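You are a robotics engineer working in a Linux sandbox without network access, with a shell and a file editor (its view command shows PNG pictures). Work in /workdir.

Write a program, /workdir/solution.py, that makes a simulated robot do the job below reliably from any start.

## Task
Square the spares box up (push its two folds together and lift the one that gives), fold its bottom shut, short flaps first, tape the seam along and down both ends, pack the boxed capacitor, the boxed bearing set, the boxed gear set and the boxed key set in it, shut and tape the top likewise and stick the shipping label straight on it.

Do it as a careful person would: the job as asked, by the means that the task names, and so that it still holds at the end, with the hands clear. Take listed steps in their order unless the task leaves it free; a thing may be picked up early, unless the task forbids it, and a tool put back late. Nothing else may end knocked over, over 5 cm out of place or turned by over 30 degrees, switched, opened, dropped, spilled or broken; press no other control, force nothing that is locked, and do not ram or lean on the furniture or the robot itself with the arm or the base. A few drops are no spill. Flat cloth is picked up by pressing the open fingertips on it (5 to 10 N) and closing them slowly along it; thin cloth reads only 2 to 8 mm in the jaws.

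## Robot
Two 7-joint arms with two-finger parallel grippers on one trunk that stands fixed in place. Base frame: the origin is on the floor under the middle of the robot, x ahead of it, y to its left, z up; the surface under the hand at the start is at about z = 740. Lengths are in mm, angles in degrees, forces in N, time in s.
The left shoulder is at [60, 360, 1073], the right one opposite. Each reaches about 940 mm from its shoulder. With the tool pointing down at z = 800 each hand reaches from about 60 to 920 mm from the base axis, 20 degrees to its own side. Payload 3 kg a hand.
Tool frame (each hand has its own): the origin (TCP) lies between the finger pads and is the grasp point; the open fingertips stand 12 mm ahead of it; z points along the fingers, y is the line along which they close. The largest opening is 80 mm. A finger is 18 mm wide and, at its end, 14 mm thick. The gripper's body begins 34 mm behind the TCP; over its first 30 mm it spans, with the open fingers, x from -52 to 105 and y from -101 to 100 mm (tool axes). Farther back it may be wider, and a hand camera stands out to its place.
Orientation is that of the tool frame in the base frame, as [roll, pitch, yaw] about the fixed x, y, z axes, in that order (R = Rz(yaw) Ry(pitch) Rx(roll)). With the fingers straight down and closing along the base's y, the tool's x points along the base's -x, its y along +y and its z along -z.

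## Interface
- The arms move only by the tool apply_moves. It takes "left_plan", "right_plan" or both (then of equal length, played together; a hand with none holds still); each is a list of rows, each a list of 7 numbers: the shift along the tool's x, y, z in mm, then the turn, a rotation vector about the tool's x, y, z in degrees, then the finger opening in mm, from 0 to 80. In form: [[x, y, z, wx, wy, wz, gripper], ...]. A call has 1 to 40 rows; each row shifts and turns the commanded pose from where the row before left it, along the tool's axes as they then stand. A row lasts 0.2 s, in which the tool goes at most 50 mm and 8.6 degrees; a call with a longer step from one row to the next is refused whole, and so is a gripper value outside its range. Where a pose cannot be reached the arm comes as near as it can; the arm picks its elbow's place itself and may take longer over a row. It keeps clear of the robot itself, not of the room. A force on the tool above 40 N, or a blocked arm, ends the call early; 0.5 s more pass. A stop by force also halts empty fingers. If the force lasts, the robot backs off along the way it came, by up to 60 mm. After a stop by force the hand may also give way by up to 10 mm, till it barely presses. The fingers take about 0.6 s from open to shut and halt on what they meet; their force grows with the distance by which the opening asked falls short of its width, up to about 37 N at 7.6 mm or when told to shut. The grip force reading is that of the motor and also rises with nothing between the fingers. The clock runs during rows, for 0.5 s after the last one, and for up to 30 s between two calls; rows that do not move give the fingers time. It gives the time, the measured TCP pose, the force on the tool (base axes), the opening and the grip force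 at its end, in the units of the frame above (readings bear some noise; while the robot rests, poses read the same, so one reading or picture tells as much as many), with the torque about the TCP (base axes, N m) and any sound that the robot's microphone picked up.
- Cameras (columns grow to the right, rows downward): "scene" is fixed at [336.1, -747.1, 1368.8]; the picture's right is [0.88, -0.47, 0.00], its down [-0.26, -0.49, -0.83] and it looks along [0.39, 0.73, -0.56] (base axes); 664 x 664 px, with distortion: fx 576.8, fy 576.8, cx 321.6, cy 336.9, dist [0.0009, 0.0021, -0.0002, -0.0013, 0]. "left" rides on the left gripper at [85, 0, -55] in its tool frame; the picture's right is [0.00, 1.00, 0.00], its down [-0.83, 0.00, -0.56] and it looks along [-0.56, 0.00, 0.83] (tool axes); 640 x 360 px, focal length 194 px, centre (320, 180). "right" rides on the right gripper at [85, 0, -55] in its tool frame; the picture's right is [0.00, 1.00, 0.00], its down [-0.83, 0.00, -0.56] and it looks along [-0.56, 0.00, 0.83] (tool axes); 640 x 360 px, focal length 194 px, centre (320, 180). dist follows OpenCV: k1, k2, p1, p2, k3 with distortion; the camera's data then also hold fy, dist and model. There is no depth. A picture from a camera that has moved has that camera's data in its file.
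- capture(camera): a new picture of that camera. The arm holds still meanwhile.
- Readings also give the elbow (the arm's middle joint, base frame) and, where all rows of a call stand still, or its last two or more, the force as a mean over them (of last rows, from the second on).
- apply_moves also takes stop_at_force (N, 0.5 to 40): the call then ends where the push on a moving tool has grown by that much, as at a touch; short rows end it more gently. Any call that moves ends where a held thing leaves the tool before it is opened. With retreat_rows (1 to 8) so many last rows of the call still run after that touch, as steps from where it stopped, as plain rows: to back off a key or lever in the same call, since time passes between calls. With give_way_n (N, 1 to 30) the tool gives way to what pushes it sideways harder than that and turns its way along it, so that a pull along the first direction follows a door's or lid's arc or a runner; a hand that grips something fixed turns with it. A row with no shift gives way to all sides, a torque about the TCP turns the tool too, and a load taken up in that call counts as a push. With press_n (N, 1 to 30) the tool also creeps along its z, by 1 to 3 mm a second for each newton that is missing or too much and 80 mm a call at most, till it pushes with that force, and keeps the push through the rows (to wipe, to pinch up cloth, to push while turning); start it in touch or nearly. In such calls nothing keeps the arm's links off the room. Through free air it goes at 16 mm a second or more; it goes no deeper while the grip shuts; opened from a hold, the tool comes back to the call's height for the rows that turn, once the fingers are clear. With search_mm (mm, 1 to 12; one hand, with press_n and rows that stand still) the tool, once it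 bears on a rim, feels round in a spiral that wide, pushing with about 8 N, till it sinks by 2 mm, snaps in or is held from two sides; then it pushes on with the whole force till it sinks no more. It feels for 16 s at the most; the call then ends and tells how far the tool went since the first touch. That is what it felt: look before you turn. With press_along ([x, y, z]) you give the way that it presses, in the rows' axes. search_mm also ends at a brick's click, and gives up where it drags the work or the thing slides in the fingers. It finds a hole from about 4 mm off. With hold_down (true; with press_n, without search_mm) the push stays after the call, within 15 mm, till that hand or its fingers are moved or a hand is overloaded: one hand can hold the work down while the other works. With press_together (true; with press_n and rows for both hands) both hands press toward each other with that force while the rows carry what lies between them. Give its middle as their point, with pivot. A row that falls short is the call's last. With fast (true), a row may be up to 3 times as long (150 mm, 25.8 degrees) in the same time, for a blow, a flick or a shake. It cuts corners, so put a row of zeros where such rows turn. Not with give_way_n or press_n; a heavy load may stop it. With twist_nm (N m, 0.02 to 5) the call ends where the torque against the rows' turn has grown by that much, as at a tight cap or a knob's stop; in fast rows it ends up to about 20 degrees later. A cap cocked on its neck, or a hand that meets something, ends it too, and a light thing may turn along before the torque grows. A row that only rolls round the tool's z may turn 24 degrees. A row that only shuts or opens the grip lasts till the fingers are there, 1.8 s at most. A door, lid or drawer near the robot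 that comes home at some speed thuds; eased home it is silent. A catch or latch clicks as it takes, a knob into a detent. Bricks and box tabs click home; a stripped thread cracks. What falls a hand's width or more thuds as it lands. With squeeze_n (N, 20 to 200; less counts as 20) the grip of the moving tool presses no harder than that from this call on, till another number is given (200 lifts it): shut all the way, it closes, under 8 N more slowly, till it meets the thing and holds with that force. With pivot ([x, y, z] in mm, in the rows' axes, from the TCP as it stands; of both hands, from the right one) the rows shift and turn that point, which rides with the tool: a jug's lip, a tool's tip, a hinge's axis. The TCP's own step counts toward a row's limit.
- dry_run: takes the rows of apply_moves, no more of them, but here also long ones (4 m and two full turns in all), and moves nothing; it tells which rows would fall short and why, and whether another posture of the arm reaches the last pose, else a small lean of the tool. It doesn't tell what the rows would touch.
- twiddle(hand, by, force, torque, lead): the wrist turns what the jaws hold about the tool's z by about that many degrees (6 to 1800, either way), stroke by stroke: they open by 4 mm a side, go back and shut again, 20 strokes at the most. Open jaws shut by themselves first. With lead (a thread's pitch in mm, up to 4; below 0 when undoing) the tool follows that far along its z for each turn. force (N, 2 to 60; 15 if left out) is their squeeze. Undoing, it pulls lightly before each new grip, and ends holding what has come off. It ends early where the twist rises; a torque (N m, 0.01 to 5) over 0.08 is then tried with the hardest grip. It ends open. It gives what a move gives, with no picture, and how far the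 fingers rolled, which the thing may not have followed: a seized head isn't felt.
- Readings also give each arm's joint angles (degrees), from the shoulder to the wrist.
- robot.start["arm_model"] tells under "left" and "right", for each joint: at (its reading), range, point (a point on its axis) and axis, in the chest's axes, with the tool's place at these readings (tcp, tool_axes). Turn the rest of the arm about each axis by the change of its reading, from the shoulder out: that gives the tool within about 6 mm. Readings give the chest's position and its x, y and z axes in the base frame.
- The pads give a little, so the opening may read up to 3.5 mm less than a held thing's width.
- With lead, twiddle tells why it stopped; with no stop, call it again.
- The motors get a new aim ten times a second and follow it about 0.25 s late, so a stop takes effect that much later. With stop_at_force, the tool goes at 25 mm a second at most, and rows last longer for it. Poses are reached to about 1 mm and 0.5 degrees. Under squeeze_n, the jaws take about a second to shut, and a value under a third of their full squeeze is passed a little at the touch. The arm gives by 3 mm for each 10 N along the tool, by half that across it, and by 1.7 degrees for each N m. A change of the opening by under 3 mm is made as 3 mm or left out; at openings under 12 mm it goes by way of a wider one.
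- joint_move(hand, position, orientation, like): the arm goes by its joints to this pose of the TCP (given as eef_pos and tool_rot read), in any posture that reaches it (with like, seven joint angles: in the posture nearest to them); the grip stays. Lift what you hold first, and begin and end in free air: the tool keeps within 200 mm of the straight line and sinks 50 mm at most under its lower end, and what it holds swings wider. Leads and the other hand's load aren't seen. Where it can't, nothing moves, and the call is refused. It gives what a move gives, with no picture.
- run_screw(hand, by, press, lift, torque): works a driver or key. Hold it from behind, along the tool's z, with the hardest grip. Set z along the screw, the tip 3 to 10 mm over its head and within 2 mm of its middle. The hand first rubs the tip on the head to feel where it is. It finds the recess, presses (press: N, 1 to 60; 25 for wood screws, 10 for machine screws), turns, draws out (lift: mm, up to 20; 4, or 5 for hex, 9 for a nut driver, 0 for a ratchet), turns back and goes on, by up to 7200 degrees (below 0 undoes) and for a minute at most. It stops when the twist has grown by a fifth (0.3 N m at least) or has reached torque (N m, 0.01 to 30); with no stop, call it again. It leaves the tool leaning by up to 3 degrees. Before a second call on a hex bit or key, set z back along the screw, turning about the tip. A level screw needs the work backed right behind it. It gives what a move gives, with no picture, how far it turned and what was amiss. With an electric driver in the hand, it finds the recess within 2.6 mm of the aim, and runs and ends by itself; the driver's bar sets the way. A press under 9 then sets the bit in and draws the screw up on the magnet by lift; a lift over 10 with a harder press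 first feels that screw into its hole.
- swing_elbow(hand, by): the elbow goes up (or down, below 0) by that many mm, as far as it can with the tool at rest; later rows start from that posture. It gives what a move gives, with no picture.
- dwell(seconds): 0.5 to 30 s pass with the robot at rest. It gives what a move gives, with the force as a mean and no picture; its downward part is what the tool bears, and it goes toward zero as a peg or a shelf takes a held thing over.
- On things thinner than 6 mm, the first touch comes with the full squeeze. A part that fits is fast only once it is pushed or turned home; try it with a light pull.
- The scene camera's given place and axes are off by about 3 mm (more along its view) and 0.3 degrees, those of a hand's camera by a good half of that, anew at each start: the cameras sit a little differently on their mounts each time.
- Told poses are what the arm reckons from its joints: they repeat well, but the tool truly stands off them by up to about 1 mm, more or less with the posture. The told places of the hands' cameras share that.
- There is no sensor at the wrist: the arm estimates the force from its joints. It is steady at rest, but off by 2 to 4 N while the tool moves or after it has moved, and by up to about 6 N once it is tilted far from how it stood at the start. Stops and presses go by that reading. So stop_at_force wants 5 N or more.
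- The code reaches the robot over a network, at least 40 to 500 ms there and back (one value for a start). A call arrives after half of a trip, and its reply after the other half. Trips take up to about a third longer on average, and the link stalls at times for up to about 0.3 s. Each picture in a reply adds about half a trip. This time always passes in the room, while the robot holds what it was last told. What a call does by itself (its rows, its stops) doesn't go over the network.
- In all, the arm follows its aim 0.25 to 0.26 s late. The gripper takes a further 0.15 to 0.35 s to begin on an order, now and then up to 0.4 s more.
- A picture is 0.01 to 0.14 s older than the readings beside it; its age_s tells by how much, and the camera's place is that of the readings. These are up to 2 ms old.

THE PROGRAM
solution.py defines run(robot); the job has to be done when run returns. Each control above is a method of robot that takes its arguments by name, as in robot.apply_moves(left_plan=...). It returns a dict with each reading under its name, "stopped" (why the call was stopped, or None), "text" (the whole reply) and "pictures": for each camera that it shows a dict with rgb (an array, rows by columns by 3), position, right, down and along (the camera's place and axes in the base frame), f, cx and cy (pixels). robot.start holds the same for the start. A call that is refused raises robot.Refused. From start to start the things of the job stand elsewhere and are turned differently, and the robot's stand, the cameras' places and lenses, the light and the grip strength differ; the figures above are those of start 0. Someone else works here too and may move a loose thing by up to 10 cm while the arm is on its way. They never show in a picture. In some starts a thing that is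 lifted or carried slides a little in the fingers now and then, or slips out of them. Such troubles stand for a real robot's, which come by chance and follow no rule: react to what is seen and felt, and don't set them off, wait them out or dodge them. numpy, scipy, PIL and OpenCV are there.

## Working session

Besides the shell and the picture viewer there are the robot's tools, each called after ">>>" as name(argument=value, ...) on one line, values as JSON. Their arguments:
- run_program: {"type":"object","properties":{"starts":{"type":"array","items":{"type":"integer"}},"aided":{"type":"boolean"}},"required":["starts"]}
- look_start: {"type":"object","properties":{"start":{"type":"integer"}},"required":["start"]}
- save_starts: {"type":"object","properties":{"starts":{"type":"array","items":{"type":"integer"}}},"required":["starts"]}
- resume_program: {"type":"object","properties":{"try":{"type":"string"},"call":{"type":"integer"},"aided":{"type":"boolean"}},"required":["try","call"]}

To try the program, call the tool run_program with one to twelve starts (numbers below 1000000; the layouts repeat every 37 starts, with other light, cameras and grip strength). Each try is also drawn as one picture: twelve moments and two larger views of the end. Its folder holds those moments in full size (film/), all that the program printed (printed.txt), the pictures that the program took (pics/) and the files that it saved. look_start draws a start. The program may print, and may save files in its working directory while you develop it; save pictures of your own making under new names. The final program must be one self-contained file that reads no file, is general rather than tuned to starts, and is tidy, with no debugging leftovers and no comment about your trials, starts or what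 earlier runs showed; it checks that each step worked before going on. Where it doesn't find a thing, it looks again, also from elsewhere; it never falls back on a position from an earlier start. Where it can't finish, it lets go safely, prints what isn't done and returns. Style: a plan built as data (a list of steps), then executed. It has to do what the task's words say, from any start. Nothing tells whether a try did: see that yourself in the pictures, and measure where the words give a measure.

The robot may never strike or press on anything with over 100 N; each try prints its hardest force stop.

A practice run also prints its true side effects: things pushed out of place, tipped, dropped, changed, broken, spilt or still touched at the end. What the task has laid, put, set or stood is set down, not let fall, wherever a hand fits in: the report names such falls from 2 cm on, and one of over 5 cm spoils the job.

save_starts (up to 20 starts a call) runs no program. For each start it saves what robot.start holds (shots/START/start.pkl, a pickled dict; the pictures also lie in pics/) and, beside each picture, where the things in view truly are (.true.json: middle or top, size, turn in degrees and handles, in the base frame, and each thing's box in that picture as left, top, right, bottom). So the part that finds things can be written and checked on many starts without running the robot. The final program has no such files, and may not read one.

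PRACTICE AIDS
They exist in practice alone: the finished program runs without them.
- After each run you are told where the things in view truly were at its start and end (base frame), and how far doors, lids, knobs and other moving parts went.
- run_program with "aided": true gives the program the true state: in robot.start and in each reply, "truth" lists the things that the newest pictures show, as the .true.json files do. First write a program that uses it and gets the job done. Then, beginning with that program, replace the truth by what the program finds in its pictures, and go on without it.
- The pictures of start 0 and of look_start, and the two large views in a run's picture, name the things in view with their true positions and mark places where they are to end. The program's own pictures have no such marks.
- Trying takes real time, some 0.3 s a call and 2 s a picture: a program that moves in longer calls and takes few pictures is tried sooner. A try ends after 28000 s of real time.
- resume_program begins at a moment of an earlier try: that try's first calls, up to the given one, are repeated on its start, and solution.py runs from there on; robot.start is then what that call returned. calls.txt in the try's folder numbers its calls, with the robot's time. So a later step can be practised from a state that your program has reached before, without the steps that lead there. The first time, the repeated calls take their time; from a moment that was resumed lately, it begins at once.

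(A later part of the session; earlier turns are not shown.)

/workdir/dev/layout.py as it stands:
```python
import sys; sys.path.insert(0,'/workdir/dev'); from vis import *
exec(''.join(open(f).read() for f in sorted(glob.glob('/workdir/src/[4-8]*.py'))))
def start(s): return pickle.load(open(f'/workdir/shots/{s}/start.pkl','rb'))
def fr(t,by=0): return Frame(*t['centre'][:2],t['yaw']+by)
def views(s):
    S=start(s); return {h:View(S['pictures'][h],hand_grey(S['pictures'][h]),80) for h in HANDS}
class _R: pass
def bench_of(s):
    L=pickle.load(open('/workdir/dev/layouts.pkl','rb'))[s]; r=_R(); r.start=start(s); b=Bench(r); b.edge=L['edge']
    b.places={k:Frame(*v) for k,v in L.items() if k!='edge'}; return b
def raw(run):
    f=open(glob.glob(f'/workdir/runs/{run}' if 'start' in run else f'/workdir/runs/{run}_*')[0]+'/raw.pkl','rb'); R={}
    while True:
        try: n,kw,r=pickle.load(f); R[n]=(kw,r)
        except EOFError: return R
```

```bash
cd /workdir && cat src/50_scene.py src/90_plan.py
```

```text
# ---------------------------------------------------------------------------- the workbench

@dataclass(frozen=True)
class Thing:
    """Something on the table: how it looks, and where and with which hands to search for it."""
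    name: str
    shape: list
    looks: object
    hands: tuple
    region: Frame
    reach: tuple
    swing: float
    footprint: tuple
    least: float


FLAT = Thing("flat box", FLAT_BOX, View.card, HANDS, Frame(630, -80, 0), (200, 300), 90, (370, 255), 0.5)
TRAY = Thing("picking board", BOARD, View.card, ("left",), Frame(670, 290, 0), (220, 220), 90, BOARD_SIZE[:2], 0.4)
GUN = Thing("tape gun", GUN_RED, View.red, ("right",), Frame(630, -450, 0), (200, 200), 60, (307, 130), 0.45)
FEEDER = Thing("label", LABEL, View.label, HANDS, Frame(840, -290, 0), (170, 210), 50, (150, 125, 15), 0.6)


@dataclass(frozen=True)
class Carton:
    """How a boxed part lies: its length, width and height so, and the height of what it lies on."""
    size: tuple
    foot: float

    @property
    def shape(self):
        return cuboid(*self.size[:2], self.foot, self.foot + self.size[2])


@dataclass(frozen=True)
class Load:
    """What a hand carries: how wide it is, give or take some play, and the waypoint at which it can be put back."""
    width: float
    home: tuple = None
    play: float = 5.0


class Bench:
    """What is known about the table and the things on it."""

    def __init__(self, robot):
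        self.arms = Arms(robot)
        self.edge = None
        self.places = {}
        self.box, self.stance, self.form = None, LYING, Form(0)
        self.station, self.views = None, []
        self.gun_home, self.gun_leeway, self.weakness = None, 32.0, 0.0
        self.loads, self.neighbours, self.handled, self.stowed = {}, [], set(), set()

    @property
    def mid(self):
        return self.stance.mid(self.form)

    def holds(self, hand):
        return hand in self.loads and abs(self.arms.width(hand) + 1 - self.loads[hand].width) < self.loads[hand].play

    def clearance(self, hand, waypoint, joints):
        """How far a hand at a waypoint and its forearm stay from the standing box, the feeder and the shelf."""
        forearm = np.linspace(*self.arms.models[hand].forward(joints)[3][3:5], 5)
        middles = np.vstack([waypoint[0] + HAND[:, :3] @ waypoint[1].T, forearm])
        gaps = []
        for frame, shape in ((self.box, self.stance.shape(self.form)), (self.places[FEEDER.name], FEEDER_BODY),
                             (Frame(self.edge, 0, 0), SHELF)):
            balls, corners = frame.local(middles), np.vstack(shape)
            beyond = np.maximum(np.maximum(balls - corners.max(axis=0), corners.min(axis=0) - balls), 0)
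            gaps.append(np.linalg.norm(beyond, axis=1) - np.r_[HAND[:, 3], np.full(5, FOREARM)])
        return np.min(gaps)

    def easiest(self, hand, options):
        """Of some (waypoint, cost), the waypoint that suits the arm and keeps clear best, and its clearance."""
        rated = []
        for waypoint, cost in options:
            joints, effort = self.arms.models[hand].posture([waypoint], [waypoint], np.inf)
            clearance = self.clearance(hand, waypoint, joints)
            rated.append((waypoint, clearance, -effort - 10 * max(0, effort - 4) - cost - max(0, 15 - clearance)))
        return best(rated)[:2]

    def take(self, hand, name, way, load, squeeze):
        """Lead the open hand through some waypoints and shut it on a thing."""
        if self.arms.go(hand, *way, step=5, stop_at_force=9):
            raise Trouble(f"the hand met the {name} instead of taking it")
        self.arms.grip([hand], 0, squeeze_n=squeeze)
        self.loads[hand] = load
        if not self.holds(hand):
            raise Trouble(f"the hand missed the {name}")

    def release(self, hand, gap):
        self.arms.grip([hand], min(80, self.loads[hand].width + gap), squeeze_n=200)
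        del self.loads[hand]

    def put_back(self, hand):
        """Set what a hand carries down where it belongs, and draw the hand clear."""
        arms, home = self.arms, self.loads[hand].home
        arms.go(hand, shifted(home, 150 * Z), spin=6, step=35)
        arms.go(hand, shifted(home, 25 * Z), step=20)
        arms.go(hand, shifted(home, -4 * Z), step=3, stop_at_force=8)
        self.release(hand, 30)
        arms.go(hand, backed(home, 70), step=20)

    def carry_back(self, hand):
        home = self.loads[hand].home
        self.arms.travel({hand: reachable(hand, raised(home, 400))}, ahead=lambda _: [home])
        self.put_back(hand)

    def views_from(self, x, y, height):
        """Pictures from both hands, with their cameras toward the robot."""
        goals = {hand: (np.array([x, y + SIDE[hand] * 240, TABLE + height]), tool(-Z, -X), 80) for hand in HANDS}
        return dict(zip(HANDS, self.arms.peer(goals)))

    def views_of(self, frame, height, hands=HANDS):
        """Pictures of a place from its left and from its right."""
        self.views = self.arms.peer({hand: (frame.at(up=height) + SIDE[hand] * 125 * Y - 25 * X, tool(-Z, SIDE[hand] * Y), 80)
                                     for hand in hands})
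        return self.views

    def search(self, things):
        """Find things from high up, from one place after the other until all are seen."""
        for x, y in LOOKOUTS:
            views = self.views_from(x, y, 410)
            self.edge = self.edge or np.mean([table_edge(view) for view in views.values()])
            self.arms.rear = self.edge + SHELF[0, 0]
            for thing in list(things):
                evidence = [(views[hand], thing.looks(views[hand])) for hand in thing.hands]
                frame, quality = fit(evidence, thing.shape, thing.region, thing.reach, thing.swing, 12)
                if quality > thing.least:
                    self.places[thing.name] = frame
                    things = [other for other in things if other is not thing]
            if not things:
                return
        raise Trouble("not found: " + ", ".join(thing.name for thing in things))

    def see(self, thing, hand, path):
        """Look closely at a thing. For a place of it, path gives the waypoint to look from and those that follow."""
        for _ in range(4):
            guess = self.places[thing.name]
            first, *rest = path(guess)
            evidence = [(view, thing.looks(view)) for view in self.arms.peer({hand: first}, ahead=lambda _: rest)]
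            frame, quality = fit(evidence, thing.shape, guess, (120, 120), 45, 8)
            if quality < thing.least:
                self.search([thing])
                continue
            self.places[thing.name] = frame = refine(evidence, lambda: thing.shape, frame, spacing=5)[0]
            if frame.distance(guess) < 20 and abs(frame.yaw - guess.yaw) < 12:
                return frame
        raise Trouble(f"the {thing.name} is not to be seen")

    def find_part(self, view, part, least):
        """The carton and its place that fit a view best, or None. It may lie on any face, on or off the board."""
        (length, width, height), board, found = part.size, self.places[TRAY.name], [(None, least)]
        for blob in blobs(view, view.tinted(part.colour), 35, 50)[:5]:
            if (span("left", blob, -Z) > 860 or self.box.holds(blob, 2 * HALF_LONG + 40, 2 * HALF_WIDE + 20)
                    or self.places[GUN.name].holds(blob, *GUN.footprint)):
                continue
            foot = BOARD_SIZE[2] * board.holds(blob, BOARD_SIZE[0] + 20, BOARD_SIZE[1] + 20)
            images = [view.carton(part.colour, by_card) for by_card in {True, foot > 0}]
            for image, size, yaw in product(images, (part.size, (length, height, width), (width, height, length)), (0, 90)):
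                carton, evidence = Carton(size, foot), [(view, image)]
                place, sharpness = fit(evidence, carton.shape, Frame(*blob[:2], yaw), (40, 40), 45, 7)
                place, _, quality = refine(evidence, lambda: carton.shape, place, spacing=4)
                found.append(((carton, place), sharpness * quality * (1 if size == part.size else 0.85)))
        return best(found)[0]

    def see_part(self, part, stance):
        """Search for a boxed part, then look at it and its neighbours from the waypoint that stance gives for it.

        One that is nowhere on the table may have slipped into the box.
        """
        board, others = self.places[TRAY.name], [other for other in PARTS if other not in self.stowed | {part}]
        self.stowed.discard(part)
        for x, y, height in ((board.x - 60, board.y, 190), (board.x - 90, board.y, 340), (470, 230, 380), (520, -20, 380)):
            goal, guess = (np.array([x, y, TABLE + height]), tool(-Z, -X), 80), None
            for _ in range(4):
                view, = self.arms.peer({"left": goal})
                found = self.find_part(view, part, 0.36 if guess else 0.15)
                if not found:
                    break
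                self.neighbours = [neighbour for neighbour in (self.find_part(view, other, 0.25) for other in others)
                                   if neighbour and neighbour[1].distance(found[1]) > 25]
                if guess and found[1].distance(guess) < 25:
                    return found
                goal, guess = stance(*found), found[1]
        self.stowed.add(part)
        raise Trouble(f"the {part.name} is not to be seen")

    def room(self, points):
        """How far some points stay from the neighbours of the part that was seen last, as seen from above."""
        return min((np.linalg.norm(np.maximum(2 * np.abs(place.local(point)[:2]) - carton.size[:2], 0)) / 2
                    for point in points for carton, place in self.neighbours), default=np.inf)

    def see_flat_box(self):
        """Look at the flat box; u comes to point from the fold that lies on the table to the other."""
        for _ in range(3):
            guess = self.places[FLAT.name]
            views = self.views_of(guess, CLEAR)
            evidence = [(view, view.card()) for view in views]
            box, quality = fit(evidence, FLAT_BOX, guess, (130, 130), 90, 14)
            if quality < FLAT.least:
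                self.search([FLAT])
                continue
            box = refine(evidence, lambda: FLAT_BOX, box)[0]
            self.places[FLAT.name] = self.box = box.moved(by=180 * (slot_side(views, box) < 0)).facing(-90, 360)
            if box.distance(guess) < 50:
                return self.box
        raise Trouble("the flat box is not to be seen")

    def see_box(self, hands=HANDS, stance=None, **angles):
        """Look at the opened box.

        The keywords give the angles to try for what has changed in its form, and a new stance that it may be in.
        """
        forms = [replace(Form() if stance else self.form, **dict(zip(angles, values))) for values in product(*angles.values())]
        states = [(stance or self.stance, form) for form in forms] + [(self.stance, self.form)] * bool(stance)
        for _ in range(3):
            guess = self.box
            evidence = [(view, view.card()) for view in self.views_of(guess, 370, hands)]
            for search in ((24, 9, 6), (130, 90, 14)):
                *state, quality = best(match(evidence, *state, guess, *search) for state in states)
                if quality > 0.55:
                    break
            else:
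                break
            self.box, self.stance, self.form = state
            if self.box.distance(guess) < 50:
                return self.form
        raise Trouble("the box is not where, or not as, it should be")

    def watch_box(self, hand):
        """See with one hand whether the box is still where it was, and park that hand."""
        box, form = self.box, self.form
        self.see_box([hand])
        self.form = form
        if self.box.distance(box) < 9 and abs(self.box.yaw - box.yaw) < 4:
            self.box = box
        self.arms.park(hand)

    def roomiest(self, x, yaws, oblongs, work, keep_free=(), turns=(0,)):
        """A place for the box, if possible at x and the first of some yaws, with room and within easy reach.

        oblongs (length, width) about the box have to be free, also while it passes through some turns.
        work lists (hand, place of the TCP, direction of the fingers) about it.
        """
        things = np.vstack([self.places[thing.name].place(border(*thing.footprint)) for thing in (TRAY, GUN, FEEDER)])
        obstacles = np.vstack([things, *keep_free])
        halves = np.array(oblongs)[:, None] / 2

        def merit(frame):
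            rooms = np.min([(np.abs(frame.moved(by=angle).local(obstacles)[:, :2]) - halves).max(axis=2).min(axis=0)
                            for angle in turns], axis=0)
            room, collision = rooms.min(), -min(rooms[:len(things)].min(), 0)
            overhang = self.edge - frame.place(rectangle(2 * HALF_LONG, 2 * HALF_WIDE, 0))[:, 0].min()
            strain = 0.0
            for hand, place, fingers in work:
                position, fingers = frame.place(place), unit(frame.place(fingers) - frame.at())
                length, wrist = span(hand, position, fingers), (position - 207 * fingers)[:2]
                strain += (max(length - FAR, NEAR - length, 0) + max(190 - np.linalg.norm(wrist), 0) + 0.01 * length
                           + 0.5 * max(wrist[0] + 80 - self.arms.rear, 0) * (wrist[1] < SHELF[1, 1]))
            return (0.4 * min(room, 45) + 3 * min(room - 8, 0) - 3 * collision - strain
                    - 0.5 * max(overhang + 12, 0) - 0.1 * abs(frame.x - x) - 0.3 * abs(frame.yaw - yaws[0]))

        xs = max(self.edge + 65, 500) + np.arange(0, 170, 15)
        return max((Frame(*values) for values in product(xs, range(-270, 170, 15), yaws)), key=merit)

    def flat_spot(self, box):
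        """Where the flat box can be pushed open and stood up, turned toward that as far as it can be at one go."""
        yaw = box.yaw + np.clip(-90 - box.yaw, -80, 80)
        work = [("left", (-47, -170, 150), (0, 4, -1)), ("left", (-92, 77, 250), -Z)] if yaw == -90 else [("left", Z, -Z)]
        return self.roomiest(590, [yaw], [(380, 255), (440, 100)], work, turns=steps(box.yaw - yaw, 0, 15))

    def spot(self, lengthwise):
        """Where the standing box has room for the work on it, lengthwise or crosswise to the robot."""
        if not lengthwise:
            return self.roomiest(560, [-90], [(300, 200), (420, 60)], [("left", (-92, 77, 250), -Z), ("right", (92, -77, 250), -Z)])
        mid, weak, yaws = self.mid, self.weakness, [0, -5, -10, -15]
        work = [("right", (207, 0, mid + 195), Y), ("right", (-262 - 24 * weak, 0, mid + 190 - 50 * weak), Y),
                ("left", (20, 57, mid + 60), (0, -2, -3)), ("left", (0, 48, mid + 150), -Z)]
        if self.stance == BOTTOM_UP:
            return self.roomiest(600, yaws, [(290, 170), (150, 400)], work)
        peeling = self.places[FEEDER.name].place(border(180, 145, -140, 42))
        return self.roomiest(600, yaws, [(250, 190), (420, 60)], work + [("left", (48, -22, 120), (0, -2, -3))], [peeling])

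    def spot_aside(self, point):
        """Where the folded box lets the right arm reach out to a point."""
        x, y, _ = SHOULDER["right"] - point
        lane = Frame(*point[:2], np.degrees(np.arctan2(y, x)))
        work = [("left", (-110, 75, 150), (0, -1, -3)), ("right", (110, -75, 150), (0, 1, -3))]
        return self.roomiest(520, [0, -10, 10], [(227, 170)], work, [lane.place(border(440, width, 90)) for width in (80, 240)])

    def packing_spot(self, stray):
        gripping = [self.places[TRAY.name].place(border(BOARD_SIZE[0] + 100, BOARD_SIZE[1] + 100))]
        if stray:
            gripping += [stray.place(disc((0, 0), radius, 0)) for radius in (60, 170)]
        return self.roomiest(560, [PACKING_YAW], [(227, 170)], [("left", (17, -16, 55), (-1, 0, -4))], gripping)


def survey(bench):
    bench.search([FLAT, TRAY, GUN, FEEDER])


def is_surveyed(bench):
    return all(thing.name in bench.places for thing in (FLAT, TRAY, GUN, FEEDER))


# ---------------------------------------------------------------------------- the job

@dataclass(frozen=True)
class Step:
    """Something to do, and the look that tells whether it has been done."""
    name: str
    action: object
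    check: object
    arguments: tuple = ()
    tries: int = 3


def shutting(end):
    return [
        Step(f"fold the short {end} flaps", fold_short_flaps, are_short_flaps_in),
        Step("turn the box lengthwise", turn_box, is_turned, (True,)),
        Step(f"fold the first long {end} flap", fold_right_flap, is_right_flap_in),
        Step(f"fold the second long {end} flap", fold_left_flap, is_left_flap_in),
        Step(f"tape the {end}", tape_seam, is_taped, tries=5),
        Step("put the tape gun back", return_gun, is_gun_back, tries=5),
    ]


PLAN = [
    Step("find the things", survey, is_surveyed),
    Step("push the box open", open_box, is_open),
    Step("stand it bottom up", stand_box, is_standing),
    Step("square it", square_box, is_square),
    *shutting("bottom"),
    Step("turn it over", turn_over, is_upright),
    Step("open it wide", open_wide, is_wide_open),
    *[Step(f"pack the {part.name}", pack, is_packed, (part,), 5) for part in PARTS],
    Step("turn the box crosswise", turn_box, is_turned, (False,)),
    *shutting("top"),
    Step("peel the label off", take_label, is_label_taken),
    Step("stick the label on", stick_label, is_labelled),
]


def get_clear(bench):
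    """Draw the hands back after trouble. What they carry is put back; the label stays in the hand."""
    arms = bench.arms
    bench.loads = {hand: load for hand, load in bench.loads.items() if bench.holds(hand)}
    empty = [hand for hand in HANDS if hand not in bench.loads and arms.is_low(hand)]
    for hand in empty:
        arms.grip([hand], max(44, arms.width(hand)), squeeze_n=200)
    for hand in HANDS:
        with suppress(Refusal):
            if hand in empty:
                arms.go(hand, backed(arms.aim[hand], 30), step=15)
            arms.rise([hand])
    for hand, load in list(bench.loads.items()):
        if load.home:
            bench.carry_back(hand)


def outcome(bench, step, deed):
    """What a deed of a step returns. After trouble the hands are cleared, and it is None."""
    try:
        return bool(deed(bench, *step.arguments))
    except (Trouble, ValueError) as trouble:
        print(f"{step.name}: {trouble}")
    for _ in range(3):
        with suppress(Trouble):
            return get_clear(bench)


def attempt(bench, step):
    """Do a step until its check is passed. A check that meets with trouble is made again."""
    for _ in range(step.tries):
        outcome(bench, step, step.action)
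        verdicts = (outcome(bench, step, step.check) for _ in range(3))
        if next((verdict for verdict in verdicts if verdict is not None), False):
            return True
    return False


def run(robot):
    bench = Bench(robot)
    for index, step in enumerate(PLAN):
        if not attempt(bench, step):
            print("Not done:", "; ".join(left.name for left in PLAN[index:]))
            return
    print("The box is packed, taped and labelled.")
```

```bash
cd /workdir && cat dev/vw.py dev/ev.sh dev/pic.py; ls runs/080_start41; cat runs/080_start41/steps.txt; grep -n "" runs/080_start41/calls.txt | sed -n 160,215p | cut -c1-200
```

```text
"""view(run, call) -> View, using the sources"""
import sys,glob,json,pickle; sys.path.insert(0,'/workdir/dev')
import numpy as np
from PIL import Image
from layout import raw,start,truth
from pic import path
exec(''.join(open(f).read() for f in sorted(glob.glob(__import__('os').environ.get('SRC','/workdir/src')+'/*.py'))))
def picture(f):
    j=json.load(open(f[:-4]+'.json')); j['rgb']=np.array(Image.open(f).convert('RGB')); return j
_R={}
def view(run,n):
    f=path(run,n); hand='left' if 'left' in f.split('/')[-1] else 'right'
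    if run not in _R: _R[run]=raw(run),pickle.load(open(sorted(glob.glob(f'/workdir/runs/{run}/state_*.pkl'))[0],'rb'))['start']
    R,S=_R[run]; w=R[max(k for k in R if k<=n)][1][hand+'_width']
    return View(picture(f),hand_grey(S['pictures'][hand]),w)
def state(run,i):
    st=pickle.load(open(f'/workdir/runs/{run}/state_{i}.pkl','rb'))
    def back(v): return Load(*v[1:]) if isinstance(v,tuple) and v[:1]==('Load',) else globals()[v[0]](*v[1:]) if isinstance(v,tuple) and v[:1] in(('Frame',),('Form',),('Stance',)) else {k:back(x) for k,x in v.items()} if isinstance(v,dict) else v
    class R: start=st['start']
    b=Bench(R); b.__dict__.update(back(st['bench'])); b.arms.aim=st['aim']; b.arms.reply=st['reply']; return b
#!/bin/bash
# ev.sh run: notable events
for d in /workdir/runs/$1*; do echo "--- $(basename $d)"; grep -v "heard: rip$" $d/log.txt | grep "STOP\|REFUSED\|heard\|^==" | grep -v "put_back.*as much as\|lower_part.*as much as" | sed -E 's/apply_moves //; s/ +/ /g; s/\[ /[/g; s/; the commanded pose.*//; s/\| l .* STOP stopped/STOP/' | awk '/^==/{h=$0; next}{if(h){print h; h=""}; print}' | cut -c1-170; done
"""pic.py RUN call call ... -> v/a.png (2 columns)"""
import sys,glob
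from PIL import Image
def path(run,n):
    L=[l for l in open(f'/workdir/runs/{run}/log.txt').read().split('\n') if ' capture ' in l]
    fs=sorted(glob.glob(f'/workdir/runs/{run}/pics/*.png'),key=lambda p:int(p.split('/')[-1].split('_')[0]))
    ns=[int(l.split()[0]) for l in L]; return fs[ns.index(n)+len(fs)-len(ns)]
if __name__=='__main__':
    fs=[]; run=None
    for a in sys.argv[1:]:
        if 'start' in a: run=a
        else: fs.append(path(run,int(a)))
    s=Image.new('RGB',(1280,360*((len(fs)+1)//2)))
    for i,f in enumerate(fs): im=Image.open(f); im.thumbnail((640,360)); s.paste(im,(i%2*640,i//2*360))
    s.save('/workdir/v/a.png')
calls.txt
film
film.png
log.txt
pics
printed.txt
raw.pkl
solution.py
state_0.pkl
state_1.pkl
state_10.pkl
state_2.pkl
state_3.pkl
state_4.pkl
state_5.pkl
state_6.pkl
state_7.pkl
state_8.pkl
state_9.pkl
steps.txt
0@0 find the thing t3 
1@3 push the box o t61 
2@27 stand it botto t88 
3@39 square it t109 
4@49 fold the short t144 
5@59 turn the box l t163 
6@69 fold the first t186 
7@79 fold the secon t212 
8@90 tape the botto t381 
9@172 put the tape g t381 
10@172 turn it over t473 
160:160 356.6 s apply_moves
161:161 358.2 s apply_moves
162:162 359.7 s apply_moves
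163:163 364.0 s apply_moves
164:164 364.2 s capture
165:165 364.4 s capture
166:166 367.9 s apply_moves
167:167 371.0 s apply_moves
168:168 371.2 s capture
169:169 374.3 s apply_moves
170:170 377.5 s apply_moves
171:171 377.6 s capture
172:172 380.8 s apply_moves
173:173 384.5 s apply_moves
174:174 386.3 s apply_moves
175:175 388.2 s apply_moves
176:176 395.1 s apply_moves
177:177 397.1 s apply_moves
178:178 399.8 s apply_moves
179:179 400.8 s apply_moves
180:180 404.4 s joint_move
181:181 408.2 s joint_move
182:182 409.7 s apply_moves
183:183 409.9 s capture
184:184 410.1 s capture
185:185 414.1 s apply_moves
186:186 416.0 s apply_moves
187:187 417.9 s apply_moves
188:188 424.7 s apply_moves
189:189 426.8 s apply_moves
190:190 429.4 s apply_moves
191:191 431.0 s apply_moves
192:192 434.6 s joint_move
193:193 439.1 s joint_move
194:194 440.7 s apply_moves
195:195 440.9 s capture
196:196 441.2 s capture
197:197 445.1 s apply_moves
198:198 447.0 s apply_moves
199:199 448.8 s apply_moves
200:200 455.7 s apply_moves
201:201 457.8 s apply_moves
202:202 460.6 s apply_moves
203:203 462.2 s apply_moves
204:204 465.9 s joint_move
205:205 470.4 s joint_move
206:206 472.6 s apply_moves
207:207 472.8 s capture
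208:208 473.0 s capture
```

```bash
cd /workdir && cat src/30_vision.py
```

```text
# ---------------------------------------------------------------------------- seeing

def chroma(rgb):
    rgb = rgb + 4.0
    return np.log(rgb[..., [0, 2]] / rgb[..., 1:2])


def hand_grey(picture):
    """Colour cast of a hand camera, read off the hand's body at the picture's lower edge."""
    return chroma(np.median(picture["rgb"][350:358, 200:440].reshape(-1, 3), axis=0))


class View:
    """A hand camera's picture, as maps that tell how much each pixel looks like something."""

    def __init__(self, picture, grey, opening):
        self.eye = np.array(picture["position"], float)
        self.axes = np.array([picture[key] for key in ("right", "down", "along")], float)
        self.focal, self.centre = picture["f"], np.array([picture["cx"], picture["cy"]], float)
        rgb = cv2.GaussianBlur(picture["rgb"].astype(np.float32), (0, 0), 0.6)
        self.chroma = (chroma(rgb) - grey).astype(np.float32)
        self.warmth = self.chroma[..., 0] - self.chroma[..., 1]
        self.light = np.log(rgb.mean(axis=2) + 4.0)
        rows, columns = np.indices(self.light.shape)
        off = np.abs(columns - self.centre[0]) - 0.95 * opening
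        self.hidden = (rows > 340) | ((rows > 228) & (off > -10) & (off < 45 + (rows - 228)))
        self.hidden[[0, -1]] = self.hidden[:, [0, -1]] = True

    def pixels(self, points):
        local = (points - self.eye) @ self.axes.T
        return self.centre + self.focal * local[..., :2] / np.maximum(local[..., 2:], 1.0)

    def points(self, pixels, height):
        """Where the rays through some pixels meet the level plane at a height above the table."""
        rays = (pixels - self.centre) / self.focal @ self.axes[:2] + self.axes[2]
        return self.eye + rays * (TABLE + height - self.eye[2]) / np.minimum(rays[..., 2:], -1e-3)

    def read(self, image, points):
        """Values of a map at a table of points; NaN where they are out of sight."""
        where = self.pixels(points).astype(np.float32)
        image = np.where(self.hidden, np.nan, image).astype(np.float32)
        return cv2.remap(image, where, None, cv2.INTER_LINEAR, borderValue=np.nan)

    def like(self, colours, others):
        near, far = (np.min([np.linalg.norm(self.chroma - COLOUR[name], axis=2) for name in names], axis=0)
                     for names in (colours, others))
        return ramp(far / (near + far + 1e-6), 0.25, 0.75)

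    def only(self, colour):
        return self.like([colour], [name for name in COLOUR if name != colour])

    def card(self):
        return ramp(self.warmth, 0.06, 0.36) - ramp(self.warmth, 0.75, 1.0)

    def red(self):
        return self.like(["red"], ["table", "card", "tape", "orange"])

    def gun(self):
        return self.like(["red", "tape", "orange"], ["table", "card", "grey", "slate"])

    def tinted(self, colour, margin=0.1):
        """The hue of a boxed part, where it stands out by a margin, with the white print on it filled in."""
        hue = unit(np.array(COLOUR[colour]))

        def strength(chroma):
            return chroma @ hue - 1.5 * np.abs(chroma @ (hue[1], -hue[0]))

        plain = max(strength(np.array(COLOUR[name])) for name in ("grey", "table", "card", "slate"))
        coloured = ramp(strength(self.chroma) - plain - margin, 0, 0.2)
        return cv2.morphologyEx(coloured.astype(np.float32), cv2.MORPH_CLOSE, np.ones((7, 7)))

    def label(self):
        bright = ramp(self.light - cv2.dilate(self.light, np.ones((25, 25))), -0.9, -0.4)
        return smoothed(self.like(["grey"], ["table", "card", "slate"]) * bright)

    def carton(self, colour, by_card=True):
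        """A boxed part of a colour, with its white labels.

        Away from card and wood, print that looks like these counts too, and the glare on the dark table is taken off.
        """
        own = ["grey", colour] + ["card"] * (not by_card)
        others = [name for name in COLOUR if name not in (*own, "slate", "tape")]
        image = smoothed(np.maximum(self.like(own, others), self.tinted(colour)))
        return image if by_card else cv2.erode(image, cv2.getStructuringElement(cv2.MORPH_ELLIPSE, (5, 5)))


def smoothed(image):
    """A map without its narrow gaps and its thin lines."""
    image = cv2.morphologyEx(image.astype(np.float32), cv2.MORPH_CLOSE, np.ones((3, 3)))
    return cv2.morphologyEx(image, cv2.MORPH_OPEN, np.ones((3, 3)))


def edge_points(shape, spacing):
    """Points along all edges of a shape, and the directions of these edges."""
    starts = np.vstack(shape)
    edges = np.vstack([np.roll(polygon, 1, axis=0) for polygon in shape]) - starts
    counts = np.ceil(np.linalg.norm(edges, axis=1) / spacing - 1e-6).astype(int)
    shares = np.concatenate([(np.arange(count) + 0.5) / count for count in counts])
    starts, edges = np.repeat(starts, counts, axis=0), np.repeat(edges, counts, axis=0)
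    return starts + edges * shares[:, None], edges


def outline(view, shape, frame, spacing):
    """Which edge points of a shape a view sees on its outline, and the way inward from them."""
    cover = np.zeros(view.light.shape, np.uint8)
    eye, fills = frame.local(view.eye), [1] * len(shape)
    if isinstance(shape, Screened):
        fills[-1:] = [0] * int(shape.hides_from(eye))
    for polygon, fill in zip(shape, fills):
        corners = view.pixels(frame.place(polygon)).clip(-2e3, 2e3)
        cv2.fillConvexPoly(cover, np.round(corners * 16).astype(np.int32), fill, shift=4)
    points, edges = edge_points(shape, spacing)
    rays = points - eye
    normals = unit(np.cross(edges, rays) + 1e-9)
    probe = normals * 2.0 * np.linalg.norm(rays, axis=1, keepdims=True) / view.focal
    ahead, behind = view.read(cover, frame.place([points + probe, points - probe]))
    keep = np.abs(ahead - behind) > 0.6
    return keep, normals[keep] * np.sign(ahead - behind)[keep, None]


def contrast(view, image, pairs, poses):
    """For each pose (x, y, yaw), the summed fall of a map from inner to outer points."""
    sums = []
    for chunk in np.array_split(poses, len(poses) // 4000 + 1):
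        x, y, c, s = chunk[:, :1], chunk[:, 1:2], cos(chunk[:, 2:]), sin(chunk[:, 2:])
        inner, outer = (view.read(image, np.stack(np.broadcast_arrays(
            x + c * a - s * b, y + s * a + c * b, TABLE + z), axis=-1)) for a, b, z in pairs.transpose(0, 2, 1))
        sums.append(np.nansum(np.clip(inner - outer, -1, 1), axis=1))
    return np.concatenate(sums)


def fit(evidence, shape, guess, reach=(20, 20), swing=10, coarse=6.0):
    """Find a shape by its outline, within reach of a guess and turned by swing at most.

    evidence is a list of (view, map). Returns the frame and the share of the outline that fits.
    """
    radius = max(np.hypot(*polygon[:, :2].T).max() for polygon in shape)
    pitch = coarse
    while True:
        angle = np.degrees(pitch / radius)
        ranges = [np.arange(-(span // size), span // size + 1) * size
                  for span, size in zip((*reach, swing), (pitch, pitch, angle))]
        poses = np.stack(np.meshgrid(*ranges), axis=-1).reshape(-1, 3) + (guess.x, guess.y, guess.yaw)
        total, count = np.zeros(len(poses)), 0
        for view, image in evidence:
            pixel = np.linalg.norm(guess.at() - view.eye) / view.focal
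            spacing = radius / (6 if pitch == coarse else 16)
            keep, inward = outline(view, shape, guess, spacing)
            if keep.any():
                points, gap = edge_points(shape, spacing)[0][keep], inward * max(pitch, 2 * pixel)
                total += contrast(view, image, np.stack([points + gap, points - gap]), poses)
                count += keep.sum()
        if count < 8:
            return guess, 0.0
        guess, quality = Frame(*poses[total.argmax()]), total.max() / count
        if pitch < 2.5:
            return guess, quality
        reach, swing, pitch = (1.6 * pitch, 1.6 * pitch), 1.6 * angle, pitch / 2


def edge_distance(image):
    """For each pixel of a map, how many pixels it lies inside (or, below zero, outside) its patches."""
    mask = (cv2.resize(image, None, fx=2, fy=2) > 0.5).astype(np.uint8)
    inside, outside = (cv2.distanceTransform(part, cv2.DIST_L2, 5) for part in (mask, 1 - mask))
    return cv2.resize(inside - outside - (mask - 0.5), None, fx=0.5, fy=0.5, interpolation=cv2.INTER_AREA) / 2


def refine(evidence, shape_of, frame, angles=(), spacing=9.0):
    """Settle a frame, and the angles that its shape depends on, on the edges in some maps.

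    Returns both, and the share of the outline that then lies on an edge.
    """
    fields = [(view, edge_distance(image)) for view, image in evidence]
    first = values = np.array([*astuple(frame), *angles])

    def misses(values):
        points = Frame(*values[:3]).place(edge_points(shape_of(*values[3:]), spacing)[0])
        return np.concatenate([map_coordinates(field, view.pixels(points[keep]).T[::-1], order=1, mode="nearest")
                               for (view, field), keep in zip(fields, keeps)] + [(values - first) / 25])

    for _ in range(2):
        keeps = [outline(view, shape_of(*values[3:]), Frame(*values[:3]), spacing)[0] for view, _ in fields]
        values = least_squares(misses, values, loss="cauchy", f_scale=1.5, max_nfev=15, bounds=(first - 45, first + 45),
                               diff_step=0.1 / np.maximum(np.abs(values), 1e-3)).x
    return Frame(*values[:3]), values[3:], np.mean(np.exp(-(misses(values) / 2.5) ** 2))


def match(evidence, stance, form, guess, reach, swing, coarse):
    """Place, stance, form and quality of the opened box, starting from a guess of its form and place."""
    frame, _ = fit(evidence, stance.shape(form), guess, (reach, reach), swing, coarse)
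    frame, angles, quality = refine(evidence, lambda *angles: stance.shape(Form(*angles)), frame, astuple(form))
    return frame, stance, Form(*angles), quality


def table_edge(view):
    """x of the table's front edge."""
    xs, ys = np.arange(250.0, 650.0, 2.0), view.eye[1] + np.arange(-300.0, 300.0, 10.0)
    grid = np.stack(np.broadcast_arrays(xs[:, None], ys, TABLE), axis=-1)
    seen = np.nan_to_num(view.read(view.only("table"), grid)).mean(axis=1)
    return xs[np.argmax(seen > 0.5 * seen.max())]


def slot_side(views, frame):
    """Above zero if the slots between the upper flaps of the flat box lie toward -u."""
    across = np.r_[-118:-60:4, 62:120:4]
    depth = np.zeros(2)
    for view in views:
        for i, side in enumerate((-1, 1)):
            grid = np.array([[frame.at(side * along, b, 9) for b in across] for along in range(23, 48)])
            light = view.read(view.light, grid)
            dips = np.median(light, axis=0) - light.min(axis=0)
            depth[i] += np.nansum(dips)
    return depth[0] - depth[1]


def blobs(view, image, height, least):
    """Places and areas (mm²) of the patches of a map, largest first, at a height above the table."""
    mask = ((image > 0.6) & ~view.hidden).astype(np.uint8)
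    _, _, stats, centres = cv2.connectedComponentsWithStats(mask)
    found = []
    for pixels, point in zip(stats[1:, cv2.CC_STAT_AREA], view.points(centres[1:], height)):
        area = pixels * ((point - view.eye) @ view.axes[2] / view.focal) ** 2
        if area > least and pixels > 8:
            found.append((area, point))
    return [point for _, point in sorted(found, key=lambda blob: -blob[0])]
```

```bash
cd /workdir && python3 dev/pic.py 080_start41 183 184 195 196 207 208 && cat runs/080_start41/printed.txt | tail -5
```

```text
FAILED 10@172 turn it over t473 
```

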